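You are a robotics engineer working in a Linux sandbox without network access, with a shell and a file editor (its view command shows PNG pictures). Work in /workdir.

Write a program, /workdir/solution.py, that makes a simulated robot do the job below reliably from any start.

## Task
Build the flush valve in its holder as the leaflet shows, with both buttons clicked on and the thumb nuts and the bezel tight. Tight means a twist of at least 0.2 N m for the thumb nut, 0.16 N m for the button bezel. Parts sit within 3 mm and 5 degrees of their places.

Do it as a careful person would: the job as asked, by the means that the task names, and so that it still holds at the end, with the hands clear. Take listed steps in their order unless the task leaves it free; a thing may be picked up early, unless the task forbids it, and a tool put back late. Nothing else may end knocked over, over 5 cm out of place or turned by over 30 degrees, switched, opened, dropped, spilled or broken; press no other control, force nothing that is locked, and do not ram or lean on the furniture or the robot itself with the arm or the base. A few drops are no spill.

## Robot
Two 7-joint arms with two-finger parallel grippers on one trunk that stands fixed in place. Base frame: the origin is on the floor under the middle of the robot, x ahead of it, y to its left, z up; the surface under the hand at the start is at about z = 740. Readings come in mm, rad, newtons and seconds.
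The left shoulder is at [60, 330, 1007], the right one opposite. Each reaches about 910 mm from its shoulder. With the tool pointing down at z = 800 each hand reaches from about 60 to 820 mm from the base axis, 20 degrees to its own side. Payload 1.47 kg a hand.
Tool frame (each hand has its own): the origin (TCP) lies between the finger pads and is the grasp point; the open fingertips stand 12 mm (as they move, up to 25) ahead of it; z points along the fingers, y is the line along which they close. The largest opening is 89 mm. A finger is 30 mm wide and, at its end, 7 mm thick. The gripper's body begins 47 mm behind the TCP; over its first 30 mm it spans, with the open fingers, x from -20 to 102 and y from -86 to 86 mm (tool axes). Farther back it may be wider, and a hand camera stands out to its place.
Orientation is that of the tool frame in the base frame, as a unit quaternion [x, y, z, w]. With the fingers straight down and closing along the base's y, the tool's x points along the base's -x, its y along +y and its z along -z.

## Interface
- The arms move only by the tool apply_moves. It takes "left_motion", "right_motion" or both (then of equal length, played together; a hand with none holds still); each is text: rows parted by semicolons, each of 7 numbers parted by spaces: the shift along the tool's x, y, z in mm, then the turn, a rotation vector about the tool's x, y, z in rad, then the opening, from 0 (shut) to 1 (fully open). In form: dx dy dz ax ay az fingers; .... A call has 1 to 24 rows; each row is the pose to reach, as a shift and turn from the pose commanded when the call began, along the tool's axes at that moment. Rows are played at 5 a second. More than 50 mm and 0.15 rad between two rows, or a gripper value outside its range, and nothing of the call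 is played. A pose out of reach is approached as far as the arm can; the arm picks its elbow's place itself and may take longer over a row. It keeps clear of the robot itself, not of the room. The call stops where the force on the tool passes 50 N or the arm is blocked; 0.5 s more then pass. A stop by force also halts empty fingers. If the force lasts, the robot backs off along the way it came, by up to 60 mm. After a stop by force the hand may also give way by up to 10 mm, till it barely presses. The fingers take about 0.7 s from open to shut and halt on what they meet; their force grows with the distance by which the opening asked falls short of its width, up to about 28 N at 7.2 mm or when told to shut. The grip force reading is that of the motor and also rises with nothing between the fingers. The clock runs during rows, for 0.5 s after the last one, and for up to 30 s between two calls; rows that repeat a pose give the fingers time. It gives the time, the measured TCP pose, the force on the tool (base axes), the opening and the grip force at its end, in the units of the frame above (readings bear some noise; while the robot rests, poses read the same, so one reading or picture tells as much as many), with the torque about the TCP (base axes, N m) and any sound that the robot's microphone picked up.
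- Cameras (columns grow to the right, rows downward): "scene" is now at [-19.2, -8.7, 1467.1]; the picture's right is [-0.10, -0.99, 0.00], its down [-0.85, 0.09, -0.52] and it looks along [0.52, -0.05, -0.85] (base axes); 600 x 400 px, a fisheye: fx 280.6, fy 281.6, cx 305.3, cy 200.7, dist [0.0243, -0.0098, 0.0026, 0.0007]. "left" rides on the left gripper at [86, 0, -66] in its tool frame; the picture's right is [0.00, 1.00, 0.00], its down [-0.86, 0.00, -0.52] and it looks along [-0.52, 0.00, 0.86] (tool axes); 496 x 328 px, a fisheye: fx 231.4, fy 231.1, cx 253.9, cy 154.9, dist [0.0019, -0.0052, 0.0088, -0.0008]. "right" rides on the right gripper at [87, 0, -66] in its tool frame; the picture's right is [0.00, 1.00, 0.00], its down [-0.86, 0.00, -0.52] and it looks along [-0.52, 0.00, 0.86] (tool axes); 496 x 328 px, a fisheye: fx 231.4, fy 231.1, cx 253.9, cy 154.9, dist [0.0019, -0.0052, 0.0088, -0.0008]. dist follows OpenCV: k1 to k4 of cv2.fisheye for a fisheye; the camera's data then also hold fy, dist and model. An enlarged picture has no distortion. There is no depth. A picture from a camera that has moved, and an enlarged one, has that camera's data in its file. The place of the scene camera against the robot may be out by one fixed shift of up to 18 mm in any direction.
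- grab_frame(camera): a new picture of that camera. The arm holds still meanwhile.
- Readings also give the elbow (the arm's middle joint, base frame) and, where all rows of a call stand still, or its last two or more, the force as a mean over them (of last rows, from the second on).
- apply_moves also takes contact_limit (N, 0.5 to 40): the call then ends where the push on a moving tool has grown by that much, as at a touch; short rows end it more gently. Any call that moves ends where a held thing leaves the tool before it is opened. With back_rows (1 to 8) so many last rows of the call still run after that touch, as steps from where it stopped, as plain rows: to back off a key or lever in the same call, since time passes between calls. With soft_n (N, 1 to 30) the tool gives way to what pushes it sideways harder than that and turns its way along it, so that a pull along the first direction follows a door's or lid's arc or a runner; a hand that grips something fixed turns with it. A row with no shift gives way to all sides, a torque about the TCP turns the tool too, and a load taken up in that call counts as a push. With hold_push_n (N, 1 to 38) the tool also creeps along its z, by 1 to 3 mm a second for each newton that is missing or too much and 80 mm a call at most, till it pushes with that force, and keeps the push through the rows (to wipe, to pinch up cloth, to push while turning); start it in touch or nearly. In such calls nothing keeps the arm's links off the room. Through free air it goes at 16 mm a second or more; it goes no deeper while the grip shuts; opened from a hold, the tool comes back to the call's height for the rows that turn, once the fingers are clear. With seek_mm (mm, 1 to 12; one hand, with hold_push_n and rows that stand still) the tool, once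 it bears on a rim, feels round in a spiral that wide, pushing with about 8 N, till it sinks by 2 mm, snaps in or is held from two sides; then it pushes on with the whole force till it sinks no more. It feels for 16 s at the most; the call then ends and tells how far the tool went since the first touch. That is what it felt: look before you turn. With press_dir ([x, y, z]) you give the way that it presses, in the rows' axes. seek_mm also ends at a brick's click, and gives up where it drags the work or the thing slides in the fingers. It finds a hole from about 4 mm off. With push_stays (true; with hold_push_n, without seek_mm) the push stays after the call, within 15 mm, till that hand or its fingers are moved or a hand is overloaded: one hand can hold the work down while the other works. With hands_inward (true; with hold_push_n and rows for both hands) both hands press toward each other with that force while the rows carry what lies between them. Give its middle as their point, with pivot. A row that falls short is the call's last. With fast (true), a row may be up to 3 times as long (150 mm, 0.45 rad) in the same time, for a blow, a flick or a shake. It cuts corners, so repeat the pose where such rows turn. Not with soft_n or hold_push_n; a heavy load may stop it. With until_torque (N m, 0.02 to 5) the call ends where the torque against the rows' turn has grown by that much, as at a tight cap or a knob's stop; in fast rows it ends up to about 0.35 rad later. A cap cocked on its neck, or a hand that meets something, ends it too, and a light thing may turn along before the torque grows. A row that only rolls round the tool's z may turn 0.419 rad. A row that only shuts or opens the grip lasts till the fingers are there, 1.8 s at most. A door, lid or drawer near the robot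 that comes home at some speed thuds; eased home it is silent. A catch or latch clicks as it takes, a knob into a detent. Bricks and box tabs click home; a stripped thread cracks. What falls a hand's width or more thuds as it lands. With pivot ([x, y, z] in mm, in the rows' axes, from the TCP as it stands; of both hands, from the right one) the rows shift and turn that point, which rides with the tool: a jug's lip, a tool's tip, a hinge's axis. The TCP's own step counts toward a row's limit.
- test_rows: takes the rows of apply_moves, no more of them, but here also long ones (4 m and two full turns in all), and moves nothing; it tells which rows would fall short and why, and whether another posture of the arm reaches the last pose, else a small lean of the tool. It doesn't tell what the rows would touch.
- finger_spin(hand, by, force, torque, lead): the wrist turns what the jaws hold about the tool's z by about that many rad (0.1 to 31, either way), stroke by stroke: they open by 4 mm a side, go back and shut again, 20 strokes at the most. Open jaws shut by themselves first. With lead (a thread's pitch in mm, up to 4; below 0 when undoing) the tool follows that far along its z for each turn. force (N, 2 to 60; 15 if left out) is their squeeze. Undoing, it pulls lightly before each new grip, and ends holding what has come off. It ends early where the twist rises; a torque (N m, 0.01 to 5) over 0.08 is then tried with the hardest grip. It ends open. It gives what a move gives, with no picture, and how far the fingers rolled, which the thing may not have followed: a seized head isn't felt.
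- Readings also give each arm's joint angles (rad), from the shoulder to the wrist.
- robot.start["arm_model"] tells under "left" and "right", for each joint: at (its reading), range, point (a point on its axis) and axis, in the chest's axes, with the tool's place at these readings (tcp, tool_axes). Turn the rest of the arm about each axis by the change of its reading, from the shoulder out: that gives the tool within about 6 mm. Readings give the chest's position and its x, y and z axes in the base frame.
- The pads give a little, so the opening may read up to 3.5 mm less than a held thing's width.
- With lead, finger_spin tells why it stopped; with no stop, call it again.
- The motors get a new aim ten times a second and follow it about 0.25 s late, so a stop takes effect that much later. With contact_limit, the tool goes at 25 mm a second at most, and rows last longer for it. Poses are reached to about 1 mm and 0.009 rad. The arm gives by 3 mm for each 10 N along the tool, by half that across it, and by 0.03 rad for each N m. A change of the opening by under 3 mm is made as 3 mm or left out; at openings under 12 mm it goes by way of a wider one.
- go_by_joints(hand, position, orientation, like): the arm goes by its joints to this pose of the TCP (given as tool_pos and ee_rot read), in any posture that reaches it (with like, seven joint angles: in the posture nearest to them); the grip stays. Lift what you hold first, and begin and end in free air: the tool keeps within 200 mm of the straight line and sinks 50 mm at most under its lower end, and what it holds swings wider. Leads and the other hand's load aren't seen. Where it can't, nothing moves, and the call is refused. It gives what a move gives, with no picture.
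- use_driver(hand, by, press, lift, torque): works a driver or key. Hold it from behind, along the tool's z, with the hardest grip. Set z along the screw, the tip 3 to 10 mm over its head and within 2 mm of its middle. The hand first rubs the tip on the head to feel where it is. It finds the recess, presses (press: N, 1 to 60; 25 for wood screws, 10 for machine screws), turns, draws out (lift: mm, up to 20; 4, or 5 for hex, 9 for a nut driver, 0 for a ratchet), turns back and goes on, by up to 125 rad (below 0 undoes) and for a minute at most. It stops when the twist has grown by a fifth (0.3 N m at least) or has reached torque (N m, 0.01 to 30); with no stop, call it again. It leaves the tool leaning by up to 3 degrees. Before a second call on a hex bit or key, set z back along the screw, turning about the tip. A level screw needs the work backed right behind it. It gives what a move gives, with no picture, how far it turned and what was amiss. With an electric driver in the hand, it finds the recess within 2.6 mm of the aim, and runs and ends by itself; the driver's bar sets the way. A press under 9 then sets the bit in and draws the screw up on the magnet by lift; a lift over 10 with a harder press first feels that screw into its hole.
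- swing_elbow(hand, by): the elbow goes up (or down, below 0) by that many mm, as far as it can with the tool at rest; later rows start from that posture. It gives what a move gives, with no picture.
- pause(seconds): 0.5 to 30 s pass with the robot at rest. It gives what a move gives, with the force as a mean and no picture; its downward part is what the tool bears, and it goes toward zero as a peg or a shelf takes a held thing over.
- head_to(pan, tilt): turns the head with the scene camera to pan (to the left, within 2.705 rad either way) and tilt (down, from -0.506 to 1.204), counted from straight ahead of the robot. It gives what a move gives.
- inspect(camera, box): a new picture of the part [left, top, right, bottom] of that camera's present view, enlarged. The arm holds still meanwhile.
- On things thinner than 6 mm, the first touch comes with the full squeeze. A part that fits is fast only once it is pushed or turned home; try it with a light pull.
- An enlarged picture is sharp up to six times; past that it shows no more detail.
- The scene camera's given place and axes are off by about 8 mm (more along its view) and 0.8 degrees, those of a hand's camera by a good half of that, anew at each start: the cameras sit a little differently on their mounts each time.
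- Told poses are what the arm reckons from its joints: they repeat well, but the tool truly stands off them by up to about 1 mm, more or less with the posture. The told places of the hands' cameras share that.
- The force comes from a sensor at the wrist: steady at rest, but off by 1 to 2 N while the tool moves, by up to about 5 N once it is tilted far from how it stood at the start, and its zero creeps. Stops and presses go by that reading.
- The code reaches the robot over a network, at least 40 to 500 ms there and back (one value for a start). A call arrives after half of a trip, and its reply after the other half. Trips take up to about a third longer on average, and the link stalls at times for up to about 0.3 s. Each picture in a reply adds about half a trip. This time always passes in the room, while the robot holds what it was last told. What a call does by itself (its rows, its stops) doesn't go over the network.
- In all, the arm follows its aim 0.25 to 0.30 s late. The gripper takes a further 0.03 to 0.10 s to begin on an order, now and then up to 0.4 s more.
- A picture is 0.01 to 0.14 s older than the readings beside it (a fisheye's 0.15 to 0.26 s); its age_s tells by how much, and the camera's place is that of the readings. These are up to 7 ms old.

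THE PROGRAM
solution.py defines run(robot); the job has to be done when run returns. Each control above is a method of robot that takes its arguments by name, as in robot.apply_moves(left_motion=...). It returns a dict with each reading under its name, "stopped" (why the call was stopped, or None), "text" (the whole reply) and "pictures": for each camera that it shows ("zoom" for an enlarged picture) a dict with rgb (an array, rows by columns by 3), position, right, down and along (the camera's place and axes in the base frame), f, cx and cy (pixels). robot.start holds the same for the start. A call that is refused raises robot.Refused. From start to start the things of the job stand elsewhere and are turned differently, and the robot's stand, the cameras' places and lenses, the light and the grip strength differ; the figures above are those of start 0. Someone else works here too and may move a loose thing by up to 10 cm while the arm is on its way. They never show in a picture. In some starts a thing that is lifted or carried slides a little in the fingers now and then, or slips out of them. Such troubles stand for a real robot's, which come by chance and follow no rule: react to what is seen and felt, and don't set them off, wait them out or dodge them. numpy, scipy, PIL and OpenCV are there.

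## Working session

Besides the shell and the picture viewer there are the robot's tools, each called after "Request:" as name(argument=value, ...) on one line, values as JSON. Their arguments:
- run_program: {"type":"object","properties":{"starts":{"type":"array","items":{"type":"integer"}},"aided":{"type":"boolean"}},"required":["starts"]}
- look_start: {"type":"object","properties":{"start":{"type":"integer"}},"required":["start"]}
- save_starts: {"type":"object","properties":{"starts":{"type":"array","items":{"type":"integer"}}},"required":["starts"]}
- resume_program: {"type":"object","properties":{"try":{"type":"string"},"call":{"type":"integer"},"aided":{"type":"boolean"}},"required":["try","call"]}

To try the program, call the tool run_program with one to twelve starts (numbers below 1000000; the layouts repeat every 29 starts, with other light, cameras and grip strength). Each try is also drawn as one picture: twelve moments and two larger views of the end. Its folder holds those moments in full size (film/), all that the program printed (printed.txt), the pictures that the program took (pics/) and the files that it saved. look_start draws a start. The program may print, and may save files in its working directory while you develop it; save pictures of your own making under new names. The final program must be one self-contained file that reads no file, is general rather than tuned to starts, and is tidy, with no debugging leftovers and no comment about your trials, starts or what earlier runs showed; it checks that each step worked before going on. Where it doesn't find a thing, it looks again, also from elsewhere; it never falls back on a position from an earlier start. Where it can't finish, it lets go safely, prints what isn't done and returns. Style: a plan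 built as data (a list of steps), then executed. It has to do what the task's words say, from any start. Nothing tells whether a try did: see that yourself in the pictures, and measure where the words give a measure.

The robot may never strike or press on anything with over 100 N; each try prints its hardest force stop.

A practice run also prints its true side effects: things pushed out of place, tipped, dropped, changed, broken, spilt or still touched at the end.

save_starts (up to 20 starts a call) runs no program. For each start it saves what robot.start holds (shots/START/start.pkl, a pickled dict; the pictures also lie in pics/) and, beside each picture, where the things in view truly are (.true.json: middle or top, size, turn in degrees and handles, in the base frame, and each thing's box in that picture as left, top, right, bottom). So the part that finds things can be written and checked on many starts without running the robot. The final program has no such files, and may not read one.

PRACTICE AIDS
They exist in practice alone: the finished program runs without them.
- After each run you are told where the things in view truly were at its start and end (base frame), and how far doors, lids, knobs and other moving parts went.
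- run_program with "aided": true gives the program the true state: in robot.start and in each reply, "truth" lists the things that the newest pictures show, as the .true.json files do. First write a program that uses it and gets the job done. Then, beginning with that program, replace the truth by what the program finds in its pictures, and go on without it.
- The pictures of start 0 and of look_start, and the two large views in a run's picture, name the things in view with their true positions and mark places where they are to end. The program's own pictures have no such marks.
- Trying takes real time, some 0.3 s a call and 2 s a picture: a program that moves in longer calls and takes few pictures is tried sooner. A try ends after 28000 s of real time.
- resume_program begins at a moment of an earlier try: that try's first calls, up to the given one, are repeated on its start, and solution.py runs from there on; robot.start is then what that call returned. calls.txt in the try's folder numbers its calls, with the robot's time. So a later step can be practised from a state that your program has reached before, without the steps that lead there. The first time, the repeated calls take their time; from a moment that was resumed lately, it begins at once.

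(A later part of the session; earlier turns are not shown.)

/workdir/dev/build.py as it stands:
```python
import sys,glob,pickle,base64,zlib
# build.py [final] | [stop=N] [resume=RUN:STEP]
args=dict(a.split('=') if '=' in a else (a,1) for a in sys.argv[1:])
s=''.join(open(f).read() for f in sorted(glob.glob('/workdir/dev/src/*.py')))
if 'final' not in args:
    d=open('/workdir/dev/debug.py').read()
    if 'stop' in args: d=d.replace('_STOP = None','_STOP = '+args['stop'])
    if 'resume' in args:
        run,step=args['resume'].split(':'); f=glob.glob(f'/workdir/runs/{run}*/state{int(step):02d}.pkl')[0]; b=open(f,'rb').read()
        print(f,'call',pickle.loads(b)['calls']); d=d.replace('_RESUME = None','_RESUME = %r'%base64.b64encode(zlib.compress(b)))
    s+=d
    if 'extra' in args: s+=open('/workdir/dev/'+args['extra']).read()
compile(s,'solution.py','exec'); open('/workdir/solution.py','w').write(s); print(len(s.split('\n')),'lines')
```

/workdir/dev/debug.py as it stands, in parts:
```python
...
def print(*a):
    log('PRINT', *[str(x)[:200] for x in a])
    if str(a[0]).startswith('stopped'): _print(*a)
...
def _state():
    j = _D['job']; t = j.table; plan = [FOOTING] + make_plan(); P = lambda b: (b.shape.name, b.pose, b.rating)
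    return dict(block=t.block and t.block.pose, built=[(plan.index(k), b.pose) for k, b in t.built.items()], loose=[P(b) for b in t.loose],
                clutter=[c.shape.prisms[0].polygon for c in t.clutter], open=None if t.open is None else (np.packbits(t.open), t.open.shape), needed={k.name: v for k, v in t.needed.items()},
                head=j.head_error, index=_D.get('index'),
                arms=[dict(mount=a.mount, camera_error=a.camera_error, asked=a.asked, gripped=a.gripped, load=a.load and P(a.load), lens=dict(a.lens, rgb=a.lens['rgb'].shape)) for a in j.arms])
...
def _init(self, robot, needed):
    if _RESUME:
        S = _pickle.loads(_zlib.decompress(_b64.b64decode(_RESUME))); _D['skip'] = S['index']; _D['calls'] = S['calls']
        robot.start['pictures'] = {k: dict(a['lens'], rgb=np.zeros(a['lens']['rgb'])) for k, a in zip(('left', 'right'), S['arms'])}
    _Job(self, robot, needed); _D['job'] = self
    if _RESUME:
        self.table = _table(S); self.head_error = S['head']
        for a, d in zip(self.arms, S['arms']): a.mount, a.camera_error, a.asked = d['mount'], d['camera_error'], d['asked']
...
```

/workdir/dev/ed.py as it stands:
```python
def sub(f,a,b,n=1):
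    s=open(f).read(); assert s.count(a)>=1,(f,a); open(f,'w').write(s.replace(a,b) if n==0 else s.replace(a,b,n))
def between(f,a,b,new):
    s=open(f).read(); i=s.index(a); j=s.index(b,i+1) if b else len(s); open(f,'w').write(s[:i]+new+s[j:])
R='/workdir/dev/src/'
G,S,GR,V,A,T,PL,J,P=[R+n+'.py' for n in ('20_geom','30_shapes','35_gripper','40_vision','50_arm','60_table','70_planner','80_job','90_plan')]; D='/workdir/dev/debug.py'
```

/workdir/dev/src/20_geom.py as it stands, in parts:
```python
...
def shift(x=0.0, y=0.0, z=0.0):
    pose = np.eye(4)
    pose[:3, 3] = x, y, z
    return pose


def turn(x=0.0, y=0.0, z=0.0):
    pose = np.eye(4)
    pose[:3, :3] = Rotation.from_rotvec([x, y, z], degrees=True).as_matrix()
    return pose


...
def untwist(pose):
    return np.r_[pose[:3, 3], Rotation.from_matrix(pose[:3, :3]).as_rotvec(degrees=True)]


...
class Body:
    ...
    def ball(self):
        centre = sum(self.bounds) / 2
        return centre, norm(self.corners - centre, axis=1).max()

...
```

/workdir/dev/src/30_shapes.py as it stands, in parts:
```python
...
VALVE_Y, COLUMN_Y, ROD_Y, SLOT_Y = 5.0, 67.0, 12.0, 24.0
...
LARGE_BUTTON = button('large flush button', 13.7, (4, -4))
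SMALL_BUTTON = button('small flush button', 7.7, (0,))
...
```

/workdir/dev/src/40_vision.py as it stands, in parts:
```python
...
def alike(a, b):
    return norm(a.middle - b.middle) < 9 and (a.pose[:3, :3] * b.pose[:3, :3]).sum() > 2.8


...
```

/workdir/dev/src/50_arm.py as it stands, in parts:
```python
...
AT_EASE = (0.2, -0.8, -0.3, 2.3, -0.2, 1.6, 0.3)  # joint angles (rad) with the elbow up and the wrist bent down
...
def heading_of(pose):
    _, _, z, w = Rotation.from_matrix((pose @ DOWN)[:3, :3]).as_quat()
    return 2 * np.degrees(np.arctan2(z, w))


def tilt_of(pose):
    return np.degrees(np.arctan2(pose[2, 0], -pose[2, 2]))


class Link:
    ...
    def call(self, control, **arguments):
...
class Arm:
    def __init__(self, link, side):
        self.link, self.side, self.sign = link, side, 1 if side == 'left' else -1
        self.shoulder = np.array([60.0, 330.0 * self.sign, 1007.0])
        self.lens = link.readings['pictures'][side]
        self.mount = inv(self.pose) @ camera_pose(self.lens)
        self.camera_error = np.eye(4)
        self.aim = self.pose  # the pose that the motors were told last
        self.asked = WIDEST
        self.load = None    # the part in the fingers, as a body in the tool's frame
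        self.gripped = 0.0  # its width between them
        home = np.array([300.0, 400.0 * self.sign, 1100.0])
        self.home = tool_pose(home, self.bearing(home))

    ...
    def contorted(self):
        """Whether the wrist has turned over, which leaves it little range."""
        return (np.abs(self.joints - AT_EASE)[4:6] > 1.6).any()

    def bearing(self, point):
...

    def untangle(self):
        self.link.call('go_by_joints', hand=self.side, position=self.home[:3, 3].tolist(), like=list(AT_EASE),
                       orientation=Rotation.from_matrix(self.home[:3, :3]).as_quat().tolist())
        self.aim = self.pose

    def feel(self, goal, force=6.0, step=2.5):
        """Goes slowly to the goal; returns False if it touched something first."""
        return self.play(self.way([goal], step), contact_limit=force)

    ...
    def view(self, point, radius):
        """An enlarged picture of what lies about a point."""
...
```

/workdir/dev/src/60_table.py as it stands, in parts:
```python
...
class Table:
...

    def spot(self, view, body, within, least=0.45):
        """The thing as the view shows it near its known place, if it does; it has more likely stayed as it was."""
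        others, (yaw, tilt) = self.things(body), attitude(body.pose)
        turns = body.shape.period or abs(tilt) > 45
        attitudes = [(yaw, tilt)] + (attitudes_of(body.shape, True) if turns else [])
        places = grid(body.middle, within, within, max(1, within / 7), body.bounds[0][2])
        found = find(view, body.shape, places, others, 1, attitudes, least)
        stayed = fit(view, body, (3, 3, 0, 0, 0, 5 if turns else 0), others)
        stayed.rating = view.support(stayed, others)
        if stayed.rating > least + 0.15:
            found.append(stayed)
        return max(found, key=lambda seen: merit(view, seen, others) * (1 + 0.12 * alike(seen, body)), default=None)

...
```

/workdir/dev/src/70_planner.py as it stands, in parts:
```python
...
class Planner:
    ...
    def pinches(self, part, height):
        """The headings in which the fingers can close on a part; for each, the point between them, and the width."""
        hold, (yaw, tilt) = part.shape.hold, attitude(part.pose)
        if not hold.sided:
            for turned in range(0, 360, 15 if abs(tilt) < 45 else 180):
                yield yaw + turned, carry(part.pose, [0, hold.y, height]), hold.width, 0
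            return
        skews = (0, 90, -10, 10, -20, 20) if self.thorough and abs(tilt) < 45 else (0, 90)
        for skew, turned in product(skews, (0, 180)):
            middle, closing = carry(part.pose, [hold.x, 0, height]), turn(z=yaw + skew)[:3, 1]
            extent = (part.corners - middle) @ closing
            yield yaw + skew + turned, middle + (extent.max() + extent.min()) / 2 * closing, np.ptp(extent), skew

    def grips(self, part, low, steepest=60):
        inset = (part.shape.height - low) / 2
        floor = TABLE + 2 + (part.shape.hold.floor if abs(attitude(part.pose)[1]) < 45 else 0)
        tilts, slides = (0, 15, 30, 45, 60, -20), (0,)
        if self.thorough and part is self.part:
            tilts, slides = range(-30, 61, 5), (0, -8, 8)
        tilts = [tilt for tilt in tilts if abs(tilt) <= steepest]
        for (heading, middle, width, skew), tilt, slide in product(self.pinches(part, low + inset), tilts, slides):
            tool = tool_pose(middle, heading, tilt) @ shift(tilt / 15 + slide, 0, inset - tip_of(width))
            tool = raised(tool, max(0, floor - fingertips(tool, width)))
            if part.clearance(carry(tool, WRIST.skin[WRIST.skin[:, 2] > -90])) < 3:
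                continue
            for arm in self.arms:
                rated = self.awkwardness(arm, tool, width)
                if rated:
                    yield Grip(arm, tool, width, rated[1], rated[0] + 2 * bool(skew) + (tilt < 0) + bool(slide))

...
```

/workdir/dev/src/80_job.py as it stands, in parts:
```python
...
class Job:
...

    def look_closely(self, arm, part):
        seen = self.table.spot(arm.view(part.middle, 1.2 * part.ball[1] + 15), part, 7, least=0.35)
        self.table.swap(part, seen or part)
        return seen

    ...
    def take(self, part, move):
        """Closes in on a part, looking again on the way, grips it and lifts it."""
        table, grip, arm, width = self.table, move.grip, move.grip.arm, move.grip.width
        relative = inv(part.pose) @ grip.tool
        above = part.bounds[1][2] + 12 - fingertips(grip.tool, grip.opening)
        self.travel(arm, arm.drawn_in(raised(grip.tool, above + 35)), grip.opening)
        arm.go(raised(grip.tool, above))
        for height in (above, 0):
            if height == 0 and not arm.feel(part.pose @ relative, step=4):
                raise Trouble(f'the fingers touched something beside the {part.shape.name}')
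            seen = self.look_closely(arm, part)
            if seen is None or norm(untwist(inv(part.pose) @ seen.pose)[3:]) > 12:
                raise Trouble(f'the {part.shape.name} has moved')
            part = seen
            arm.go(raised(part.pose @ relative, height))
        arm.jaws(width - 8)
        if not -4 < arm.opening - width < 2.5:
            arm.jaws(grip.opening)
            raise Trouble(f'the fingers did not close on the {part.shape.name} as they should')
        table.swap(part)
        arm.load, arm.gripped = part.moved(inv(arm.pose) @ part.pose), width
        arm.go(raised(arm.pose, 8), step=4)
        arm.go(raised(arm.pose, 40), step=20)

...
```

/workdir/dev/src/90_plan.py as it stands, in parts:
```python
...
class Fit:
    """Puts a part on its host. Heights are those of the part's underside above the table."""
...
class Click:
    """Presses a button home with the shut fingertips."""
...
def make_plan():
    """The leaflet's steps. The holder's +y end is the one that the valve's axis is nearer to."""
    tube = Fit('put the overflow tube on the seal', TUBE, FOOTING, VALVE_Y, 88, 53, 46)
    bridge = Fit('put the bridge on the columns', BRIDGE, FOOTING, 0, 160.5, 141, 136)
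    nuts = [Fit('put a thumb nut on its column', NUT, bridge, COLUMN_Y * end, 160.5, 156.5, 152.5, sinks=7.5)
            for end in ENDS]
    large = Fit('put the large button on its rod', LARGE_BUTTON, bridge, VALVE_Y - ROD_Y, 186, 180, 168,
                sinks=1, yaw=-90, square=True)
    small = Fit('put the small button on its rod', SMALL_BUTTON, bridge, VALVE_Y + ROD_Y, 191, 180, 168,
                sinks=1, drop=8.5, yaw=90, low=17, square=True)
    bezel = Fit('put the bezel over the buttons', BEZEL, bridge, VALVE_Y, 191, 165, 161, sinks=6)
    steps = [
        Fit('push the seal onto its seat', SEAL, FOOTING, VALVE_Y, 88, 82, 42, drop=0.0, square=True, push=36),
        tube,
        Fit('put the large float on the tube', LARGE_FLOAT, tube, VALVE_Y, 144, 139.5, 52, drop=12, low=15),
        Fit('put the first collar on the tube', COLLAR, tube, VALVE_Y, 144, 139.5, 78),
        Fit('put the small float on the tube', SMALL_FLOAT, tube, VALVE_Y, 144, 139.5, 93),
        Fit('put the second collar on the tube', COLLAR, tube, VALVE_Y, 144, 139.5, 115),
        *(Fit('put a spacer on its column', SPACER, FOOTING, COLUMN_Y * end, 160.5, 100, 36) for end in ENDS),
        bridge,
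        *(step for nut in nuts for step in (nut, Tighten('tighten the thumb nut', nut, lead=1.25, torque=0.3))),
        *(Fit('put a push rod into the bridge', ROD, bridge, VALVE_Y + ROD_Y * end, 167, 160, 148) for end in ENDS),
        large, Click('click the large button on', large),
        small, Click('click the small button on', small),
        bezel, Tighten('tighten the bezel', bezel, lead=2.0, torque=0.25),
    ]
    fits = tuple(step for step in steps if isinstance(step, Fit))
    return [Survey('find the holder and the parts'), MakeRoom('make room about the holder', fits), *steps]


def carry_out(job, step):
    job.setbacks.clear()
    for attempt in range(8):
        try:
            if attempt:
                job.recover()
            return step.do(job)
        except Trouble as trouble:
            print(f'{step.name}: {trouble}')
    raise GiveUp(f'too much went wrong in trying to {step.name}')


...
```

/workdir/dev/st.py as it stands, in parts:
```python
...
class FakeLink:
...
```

```bash
cd /workdir; rm -rf /tmp/src_039; cp -r dev/src /tmp/src_039; python - <<'E'
exec(open('dev/ed.py').read())
# faith in a thing having stayed
sub(T,'''    def spot(self, view, body, within, least=0.45):
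        """The thing as the view shows it near its known place, if it does; it has more likely stayed as it was."""''',
'''    def spot(self, view, body, within, least=0.45, faith=0.12):
        """The thing as the view shows it near its known place, if it does; `faith` is that it has stayed as it was."""''')
sub(T,"(1 + 0.12 * alike(seen, body)), default=None)","(1 + faith * alike(seen, body)), default=None)")
sub(J,'''    def look_closely(self, arm, part):
        seen = self.table.spot(arm.view(part.middle, 1.2 * part.ball[1] + 15), part, 7, least=0.35)''',
'''    def look_closely(self, arm, part, faith=0.12):
        seen = self.table.spot(arm.view(part.middle, 1.2 * part.ball[1] + 15), part, 7, 0.35, faith)''')
sub(J,"            seen = self.look_closely(arm, part)\n            if seen is None or","            seen = self.look_closely(arm, part, faith=0.15 + abs(tilt_of(grip.tool)) / 150)\n            if seen is None or")
# posture
sub(A,'''        self.lens = link.readings['pictures'][side]
''','''        self.lens, self.model = link.readings['pictures'][side], link.readings['arm_model'][side]
''')
sub(A,'''        """Whether the wrist has turned over, which leaves it little range."""
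        return (np.abs(self.joints - AT_EASE)[4:6] > 1.6).any()
''','''        """Whether the shoulder or the wrist has turned over, which leaves it little range."""
        return (np.abs(self.joints - AT_EASE)[[0, 2, 4, 5]] > 1.6).any()

    def reckon(self, joints):
        """The tool's pose at these joint angles."""
        model, pose = self.model, shift(*self.link.readings['chest position'])
        for point, axis, change in zip(model['point'], np.array(model['axis']), np.degrees(joints - model['at'])):
            pose = pose @ shift(*point) @ turn(*change * axis) @ inv(shift(*point))
        tool = shift(*model['tcp'])
        tool[:3, :3] = np.transpose(model['tool_axes'])
        return pose @ tool
''')
between(A,"    def untangle(self):","    def feel(",'''    def untangle(self):
        for joints in np.linspace(self.joints, AT_EASE, 5)[1:]:
            pose = self.reckon(joints)
            self.link.call('go_by_joints', hand=self.side, position=pose[:3, 3].tolist(), like=joints.tolist(),
                           orientation=Rotation.from_matrix(pose[:3, :3]).as_quat().tolist())
            self.aim = self.pose

''')
# steady grips first
sub(PL,'''        """The headings in which the fingers can close on a part; for each, the point between them, and the width."""''',
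'''        """The headings in which the fingers can close on a part, each with its middle, its width and a cost.

        A button is held most steadily across its flat side.
        """''')
sub(PL,'''        skews = (0, 90, -10, 10, -20, 20) if self.thorough and abs(tilt) < 45 else (0, 90)
        for skew, turned in product(skews, (0, 180)):''','''        skews = {90: 0, 0: 2.5, **({-10: 5, 10: 5, -20: 6, 20: 6} if self.thorough and abs(tilt) < 45 else {})}
        for (skew, cost), turned in product(skews.items(), (0, 180)):''')
sub(PL,"np.ptp(extent), skew\n","np.ptp(extent), cost\n")
sub(PL,"for (heading, middle, width, skew), tilt, slide in","for (heading, middle, width, cost), tilt, slide in")
sub(PL,"rated[0] + 2 * bool(skew) + (tilt < 0)","rated[0] + cost + (tilt < 0)")
between(P,"    large = Fit('put the large button","    bezel = Fit(",'''    buttons = [Fit('put the small button on its rod', SMALL_BUTTON, bridge, VALVE_Y + ROD_Y, 186, 180, 168,
                   sinks=1, drop=8.5, yaw=90, square=True),
               Fit('put the large button on its rod', LARGE_BUTTON, bridge, VALVE_Y - ROD_Y, 191, 181.5, 168,
                   sinks=1, drop=11, yaw=-90, low=14.5, square=True)]
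''')
sub(P,'''        large, Click('click the large button on', large),
        small, Click('click the small button on', small),
''','''        *(step for button in buttons for step in (button, Click('click the button on', button))),
''')
sub(P,"for attempt in range(8):","for attempt in range(12):")
sub(D,"        robot.start['pictures'] = {k","        robot.start['arm_model'] = S['model']; robot.start['pictures'] = {k")
sub(D,"head=j.head_error, index=","head=j.head_error, model={a.side: a.model for a in j.arms}, index=")
E
grep -n "def button" dev/src/*; cat dev/st.py; cat dev/t_plan.py; cat dev/sm.py; cat dev/src/35_gripper.py
```

```text
dev/src/30_shapes.py:23:def button(name, flat, dots):
exec(open('/workdir/dev/env.py').read())
import pickle
_SHAPES = {v.name: v for v in list(globals().values()) if isinstance(v, Shape) and v is not HOLDER}
_src=open('/workdir/dev/debug.py').read(); exec(_src[_src.index('def _table(S):'):_src.index('_RESUME = None')])
class FakeLink:
    def __init__(s,n=0): s.readings=pickle.load(open(f'/workdir/shots/{n}/start.pkl','rb'))
def load_state(run,i):
    S=pickle.load(open(sorted(glob.glob(f'/workdir/runs/{run}*/state{i:02d}.pkl'),key=len)[0],'rb')); L=FakeLink()
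    return _table(S),[Arm(L,'left'),Arm(L,'right')],S
def load_view(run,i):
    D=pickle.load(open(sorted(glob.glob(f'/workdir/runs/{run}*/v{i:04d}.pkl'),key=len)[0],'rb')); T=D['told']
    v=View(dict(rgb=cv2.imdecode(D['png'],1),f=D['f'],cx=D['c'][0],cy=D['c'][1],position=T[:3,3],right=T[:3,0],down=T[:3,1],along=T[:3,2]),inv(T)@D['camera'],[Body(fingers(round(D['w'])),D['tool'])])
    return v,(_table(D['state']) if D['state']['open'] else None),D
import re
def cases(kind,name='',runs=('03','04','05')):
    out=[]
    for d in sorted(sum((glob.glob(f'/workdir/runs/{r}*/') for r in runs),[])):
        for l in open(d+'log.txt'):
            if l[11:].strip().startswith(kind+' ') and name in l and glob.glob(d+'v%04d.pkl'%int(l[:4])): r=d.split('/')[-2]; out.append((r,int(l[:4]),l))
    return out
def truth_of(D,b):
    c=[t for t in D['truth'] if t['name']==b.shape.name]
    return min(c,key=lambda t:norm(np.array(t['centre'])-b.ball[0])) if c else None
import json
def overviews(run):
    """[(call, view, table state after)]"""
    d=glob.glob(f'/workdir/runs/{run}/')[0]; tiles=[]
    for f in sorted(glob.glob(d+'pics/*_zoom.json'),key=lambda f:int(f.split('/')[-1].split('_')[0])):
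        j=json.load(open(f))
        if j['position'][2]>1350: tiles.append((f,j))
    calls=[int(l[:4]) for l in open(d+'log.txt') if l[11:].startswith('survey')]
    out=[]
    for k,c in enumerate(calls):
        if len(tiles)<6*k+6: break
        vs=sorted(int(f[-8:-4]) for f in glob.glob(d+'v*.pkl')); n=min([v for v in vs if v>c] or [vs[-1]])
        D=pickle.load(open(d+'v%04d.pkl'%n,'rb'))
        v=View(mosaic([dict(j,rgb=cv2.imread(f[:-4]+'png')[...,::-1].copy()) for f,j in tiles[6*k:6*k+6]]),D['state']['head'])
        out.append((c,v,_table(D['state'])))
    return out
def true_body(t):
    s=_SHAPES[t['name']]
    return t
# offline planner check on the true layouts (with make room)
exec(open('/workdir/dev/tune.py').read().split("if __name__")[0])
from layouts import things
class FakeLink:
    def __init__(s,n): s.readings=pickle.load(open(f'/workdir/shots/{n}/start.pkl','rb'))
class FJ: pass
def setup(n):
    T=things(n); Bs=[t['centre'][:2] for t in T if 'base' in t['name']]; C=np.array(Bs[0]) if Bs else holder_xy(T); L=FakeLink(n); arms=[Arm(L,'left'),Arm(L,'right')]
    plan=make_plan(); tb=Table(Counter([RACK]+[s.shape for s in plan if isinstance(s,Fit)]))
    H=shift(*C,TABLE); tb.block=Body(BLOCK,H); tb.built[FOOTING]=Body(BASE,H)
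    tb.loose=[true_body(t) for t in T if t['name'] in SH]+[Body(RACK,shift(*(C-[30,285]),TABLE))]
    c=tb.cells; tb.open=((c[:,0]>C[0]-225)&(c[:,0]<C[0]+400)&(abs(c[:,1]-C[1])<750)).reshape(151,-1)
    tb.clutter=[Body(Shape('c',[Prism(box(C[0]+255,C[0]+600,C[1]-20,C[1]+400),0,270)]),shift(z=TABLE))]
    return arms,plan,tb,C
def tag(m,part): return '%s%d'%(m.grip.arm.side[0].upper(),round(tilt_of(m.grip.tool)))+'x'*int(abs(m.grip.width-part.shape.hold.width)>.2)+('(%.0f)'%m.cost if m.cost>5 else '')
def first(f,arms,tb,part): return next(f(Planner(arms,tb,part)),None) or next(f(Planner(arms,tb,part,True)),None)
def solve(arms,tb,part,st):
    s=''
    for k in range(4):
        m=first(lambda P:P.options(st),arms,tb,part)
        if m is None: s+='NONE '+st.shape.name; break
        s+=tag(m,part)
        if m.final: break
        s+='>'; new=part.moved(raised(m.goal,-1)); tb.swap(part,new); part=new
    tb.swap(part); return s
if __name__=='__main__':
  for n in map(int,sys.argv[1:]) if sys.argv[1:] else range(20):
    arms,plan,tb,C=setup(n); out=[]; t0=time.time(); j=FJ(); j.arms=arms; j.table=tb
    for k in range(4):
        for part in plan[1].hemmed_in(j):
            m=first(lambda P:P.shunts(),arms,tb,part); out.append('[room %s %s]'%(part.shape.name,m and tag(m,part)))
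            if m: tb.swap(part,part.moved(raised(m.goal,-1))); break
        else: break
    for st in plan:
        if not isinstance(st,Fit): continue
        part=tb.next_for(st); out.append(solve(arms,tb,part,st) if part else '?'); tb.built[st]=Body(st.shape,tb.frame@st.place@shift(z=-st.sinks))
    print(n,C,' '.join(out),'%.0fs'%(time.time()-t0),flush=True)
import sys,glob,re
# compact story of runs: one line per step
for d in sorted(sum((glob.glob(f'/workdir/runs/{a}*/') for a in sys.argv[1:]),[])):
    print('==',d.split('/')[-2]); line=''
    for l in open(d+'log.txt'):
        t=l[11:].strip(); n=l[:4].strip()
        if t.startswith('STEP'): print(line) if line else 0; line='%s@%s:'%(t.split()[1],n)
        elif t.startswith('choose'): last=t
        elif t.startswith('slide'): line+=' ok' if 'True' in t else ' STUCK(%s)'%n
        elif t.startswith('TAKE'): line+=' '+t[5:]
        elif 'seek_mm' in t: line+=' seek'
        elif t.startswith('seat'): line+=' s'+t.split()[1]+'/'+re.search(r' r([-\d.]+)',t).group(1)[1:]
        elif t.startswith('held'):
            r=float(re.search(r' r([-\d.]+)',t).group(1)); dd=[abs(float(x)) for x in re.search(r' d \[(.*?)\]',t).group(1).split()]
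            if r<0.65 or max(dd)>3: line+=' held(%s r%.2f d%.0f)'%(n,r,max(dd))
        elif t.startswith('finger_spin'): line+=' spin'+('!' if 'torque asked' in t else '')
        elif 'heard' in t: line+=' '+re.search(r"heard[^']*",t).group(0)[7:30]
        elif t.startswith('SEARCH'): line+=' SEARCH(%s)'%n
        elif t.startswith('REFUSED'): line+=' REFUSED(%s)'%n
        elif t.startswith('PRINT') and not t.startswith(('PRINT done','PRINT not done')): line+=' [%s %s]'%(n,t.split(': ')[-1][:60])
        elif t.startswith('Traceback'): line+=' CRASH'
        elif t.startswith('END'): line+=' '+t
    print(line)

def tip_of(opening):
    """How far the fingertips stand ahead of the tool's origin."""
    return np.sqrt(55 ** 2 - (opening / 2 - 8.9) ** 2) - 30


def fingertips(tool, opening):
    """The height of the fingertips' lowest corner."""
    return carry(tool, [[x, 0, tip_of(opening)] for x in (-15, 15)])[:, 2].min()


@lru_cache(maxsize=None)
def fingers(opening):
    """Both fingers with their links, in the tool's frame."""
    tip, pad = tip_of(opening), opening / 2
    elbow_y, elbow_z = 53.4 + 0.35 * opening, tip - 71 - 0.12 * opening
    prisms = []
    for side in ENDS:
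        prisms += [Prism(box(-15, 15, side * pad, side * (pad + 7)), tip - 10, tip),
                   Prism(box(-15, 15, side * pad, side * (pad + 14)), tip - 40, tip - 10),
                   Prism(box(-14, 14, side * (pad + 2), side * (pad + 22)), tip - 55, tip - 38)]
        for share in (0.33, 0.67, 1.0):
            y, z = pad + 17 + share * (elbow_y - pad - 17), tip - 38 + share * (elbow_z + 46 - tip)
            prisms.append(Prism(box(-9, 9, side * (y - 20), side * y), z - 22, z))
    return Shape('fingers', prisms)


WRIST = Shape('wrist',
              [Prism(box(-20, 20, -50, 50), -75, -47), Prism(box(-28, 28, -50, 50), -110, -75),
               Prism(box(-37, 37, -52, 52), -185, -110), Prism(disc(48)[::4], -290, -185),
               Prism(box(-55, -28, -15, 15), -123, -87), Prism(box(74, 108, -13, 13), -101, -66),
               Prism(box(55, 80, -6, 6), -115, -84), Prism(box(28, 55, -6, 6), -135, -102)])


@lru_cache(maxsize=None)
def hand_skin(opening):
    """Points on the whole hand, thinned out where they are far from the fingertips."""
    points = np.vstack([fingers(opening).skin, WRIST.skin])
    cell = np.where(points[:, 2:] < -140, 14, np.where(points[:, 2:] < -25, 6, 1))
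    return points[np.unique(np.c_[points // cell, cell], axis=0, return_index=True)[1]]
```

```bash
cd /workdir; ls runs | head -40 | tr '\n' ' '; find . /tmp -iname "*leaf*" | head; python dev/t_plan.py 0 1 2 3 4 5 6 7 8 9 > /tmp/p1.txt 2>&1 & python dev/t_plan.py 10 11 12 13 14 15 16 17 18 19 > /tmp/p2.txt 2>&1; wait; cat /tmp/p1.txt /tmp/p2.txt
```

```text
002_start1 003_start0 004_start0 005_start0 006_start0 007_start0 008_start0 009_start0 010_start0 011_start0 012_start0 013_start0 014_start0 015_start0 016_start0 017_start0 018_start0 019_start0 020_start0 021_start17 021_start18 021_start9 022_start1 022_start10 022_start12 022_start13 022_start16 022_start2 022_start3 022_start5 022_start7 023_start5 024_start0 024_start2 025_start0 026_start0 027_start0 027_start2 028_start0 029_start0 ./runs/005_start0/leaf2.png
./runs/005_start0/leaf1.png
./runs/005_start0/leaf0.png
./runs/005_start0/leaf4.png
./runs/005_start0/leaf3.png
0 [595.  -5.] L0 L0 L0 R0 R15 L0 L0 R0 L0 R0 R0 R0 R0 R0x>L60(10)>R0 R0(8) R0 8s
1 [595.  95.] L0 L15 L0 L0 L0 L0 L0 R0 L0 L0 R0 L0 L15(7) R60(10)>L0 R0x>L0x L0 5s
2 [595.  -5.] L0 L15 L0 L15(6) L0 L0 R0 R0 R0 R0 R0 R0 R0 R0>L60(10)>R0 R0(7) R15 7s
3 [545. 145.] L0 L0 L0 R0 L0 L0 L0 R15 L0 L0 R0 L0 L0 L0x>L60(12)>L0 R0x>L0x L15 6s
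4 [595.  45.] [room large flush button L0(10)] L0 L0 L0 L0 R0 L0 R15 R0 R0 L0(5) R0 R0 R0 R0x>L60(10)>L0 L0x R0 12s
5 [595.  95.] L0 L0 L0 L0 L0 L0 L0 R0 L0 L0 R30 L0 L15(7) R0x>L60(10)>L0 L0x L15 6s
6 [595.  -5.] L0 L0 L0 L0 L0 L0 L15 R0 L0 R0 R0 R0 R0 R15x(10)>L60(10)>R0 R0(8) R0 7s
7 [645.  45.] L0 R15 L0 L15 L0 L0 L0 R0 L0 R15 R15 ? ? R60(10)>L0 L0(8) R15 3s
8 [595. 145.] L0 L0 L0 L0(6) L0 L0 L0 L0 L0 L0 L0 L0 L0 L15x>L60(10)>L0x L0x R15 7s
9 [695. 145.] [room float collar L15] L0 L0 L0 L15(5) L15 L0 L15 R30 L0 L0 L15 ? ? R45(9)>L60(10)>L0x L0x(5) R30(5) 5s
10 [595. -55.] L0 R0 L0 R15(6) L0 L0 R0 R0 R0 R0 R0 R0 R0 R60(10)>L0 R0x R0 5s
11 [595.  45.] L0 L0 R0 L0 L0 R0 L0 R15 L0 L30(7) R0 R0 R0 R0x>L60(10)>L0 R15x(6)>L0x R15 7s
12 [595.  -5.] L0 R30 L0 R0 L0 L0 R0 R0 L0 R0 R0 R0 R0 R60(11)>L0 R30(7)>R0x R0 5s
13 [595. -55.] L0 L0 L0 R15 R0 L0 R0 R15 L0 R0 R0 R0 R0 R0x>L60(9)>R0 R-20(8)>R0x R0 8s
14 [545.  45.] R0 L0 L0 L0 L0 L0 R0 R0 L0 L60(11)>R0 L0 R0 R0 R0x>L60(9)>R0 L0x R0 10s
15 [545.  45.] L0 L0 L0 L0 R0 L0 R0 R0 R0 L0 R0 R0 ? L0x>L60(9)>R0 R0x R0 8s
16 [595.  95.] L0 L0 L0 L0 L0 L0 R15 R0 L0 L0 R15 L0 L15(7) L0x>L60(10)>L0 R0x>L0x L30(6) 7s
17 [595.  -5.] L0 L15 L0 L0 L0 R-20(8)>L0 R0 R0 L0 R0 R0 R0 R0 L0x>L60(10)>R0 R0x R0 9s
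18 [445. 145.] L0 L0 L0 R0 L0 L0 L0 R0 L0 R0 L15 L0 R0 R0x>R60(14)>L0 R0x(5) R0 8s
19 [595. -55.] L0 R0 L0 L0 L0 L0 R0 R0 R0 L0 ? R0 R0 R0x>L60(9)>R0 R0x R0 7sfind: ‘/tmp/line_io_timeout_responses/own’: Permission denied
find: ‘/tmp/bash_tool_464b6798-760e-4277-b5df-a83ea96703d2’: Permission denied
```

```bash
cd /workdir; python -c "
import cv2
for i in range(5): print(cv2.imread(f'runs/005_start0/leaf{i}.png').shape)"
```

```text
(496, 496, 3)
(496, 496, 3)
(496, 496, 3)
(496, 496, 3)
(496, 496, 3)
```

View /workdir/runs/005_start0/leaf0.png

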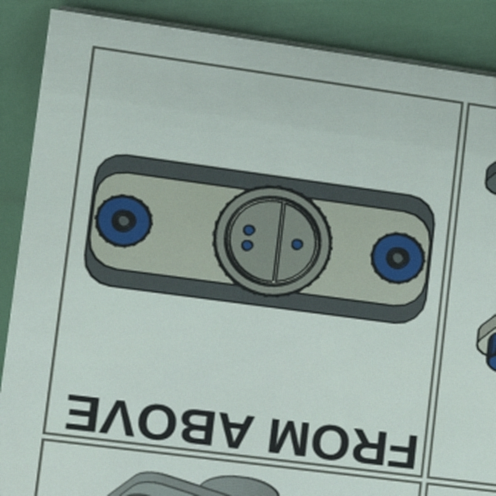

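```bash
cd /workdir; python - <<'E'
exec(open('dev/ed.py').read())
between(P,"    buttons = [Fit(","    bezel = Fit(",'''    buttons = [Fit('put the large button on its rod', LARGE_BUTTON, bridge, VALVE_Y - ROD_Y, 186, 180, 168,
                   sinks=1, drop=8.5, yaw=-90, square=True),
               Fit('put the small button on its rod', SMALL_BUTTON, bridge, VALVE_Y + ROD_Y, 191, 180, 168,
                   sinks=1, drop=9.5, yaw=90, low=16, square=True)]
''')
sub(PL,"skews = {90: 0, 0: 2.5, **({-10: 5, 10: 5, -20: 6, 20: 6}","skews = {90: 0, 0: 4, **({-10: 6, 10: 6, -20: 7, 20: 7}")
E
python dev/t_plan.py 0 1 2 3 4 5 6 7 8 9 > /tmp/p1.txt 2>&1 & python dev/t_plan.py 10 11 12 13 14 15 16 17 18 19 > /tmp/p2.txt 2>&1; wait; cat /tmp/p1.txt /tmp/p2.txt | awk '{print $1,$2,$3,$(NF-3),$(NF-2),$(NF-1),$NF}'
python - <<'E'
exec(open('/workdir/dev/st.py').read())
np.set_printoptions(precision=1,suppress=True)
L=FakeLink()
for s in ('left','right'):
    a=Arm(L,s); print(untwist(inv(a.pose)@a.reckon(a.joints)))
    for j in np.linspace([1.6,.5,-2.3,2,-2.8,-1.5,2.6],AT_EASE,5): P=a.reckon(j); print(P[:3,3],P[:3,2])
    print(a.home[:3,3],heading_of(a.home),heading_of(P))
E
```

```text
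0 [595. -5.] R0(7) R0x>L60(11)>R0x R0 8s
1 [595. 95.] R0x>L0x R60(12)>L0x L0 5s
2 [595. -5.] R0(6) L0x(5)>L60(11)>R0x R15 6s
3 [545. 145.] R0x>L0x L0x>L60(11)>L0x L15 7s
4 [595. 45.] L0x R0x>L60(11)>L0x R0 12s
5 [595. 95.] L0x R60(11)>L0x L15 4s
6 [595. -5.] R0(6) R15x(10)>L60(11)>R0x R0 7s
7 [645. 45.] L0(6) R60(12)>L0x R15 3s
8 [595. 145.] L0x L15x>L60(14)>L0x R15 6s
9 [695. 145.] L0x R45(11)>L60(12)>L0x R30(5) 5s
10 [595. -55.] R0x R60(12)>R0x R0 5s
11 [595. 45.] R15x(6)>L0x R0x>L60(11)>L0x R15 7s
12 [595. -5.] R30(9)>R0x R60(13)>R0x R0 5s
13 [595. -55.] R-20(10)>R0x R0x>L60(11)>R0x R0 7s
14 [545. 45.] L0x L60(12)>L0x R0 8s
15 [545. 45.] R0x L0x>L60(11)>L0x R0 8s
16 [595. 95.] R0x>L0x L0x>L60(11)>L0x L30(6) 7s
17 [595. -5.] R0x L0x>L60(11)>R0x R0 9s
18 [445. 145.] R0x(5) R0x>R60(13)>R0x R0 8s
19 [595. -55.] R0x R0x>L60(11)>R0x R0 7s
[ 0.1  0.2 -0.4  0.  -0.   0. ]
[ 300.4  396.3 1081. ] [-0.  0. -1.]
[ 540.3  404.2 1017.9] [ 0.7 -0.1 -0.7]
[ 626.3  508.8 1076.7] [ 0.8  0.3 -0.5]
[ 513.3  549.4 1081.9] [ 0.4  0.4 -0.8]
[ 309.7  402.4 1093.4] [ 0. -0. -1.]
[ 300.  400. 1100.] 16.26020470831196 18.443344175233854
[ 0.1 -0.2  0.3 -0.   0.1  0. ]
[ 300.3 -396.9 1081.1] [-0. -0. -1.]
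[ 540.2 -404.7 1017.9] [ 0.7  0.1 -0.7]
[ 626.1 -509.3 1076.6] [ 0.8 -0.3 -0.5]
[ 513.3 -549.7 1081.9] [ 0.4 -0.4 -0.8]
[ 309.8 -402.6 1093.4] [ 0.  0. -1.]
[ 300. -400. 1100.] -16.26020470831196 -18.44699658136069
```

```bash
cd /workdir; python dev/build.py
```

```text
2111 lines
```

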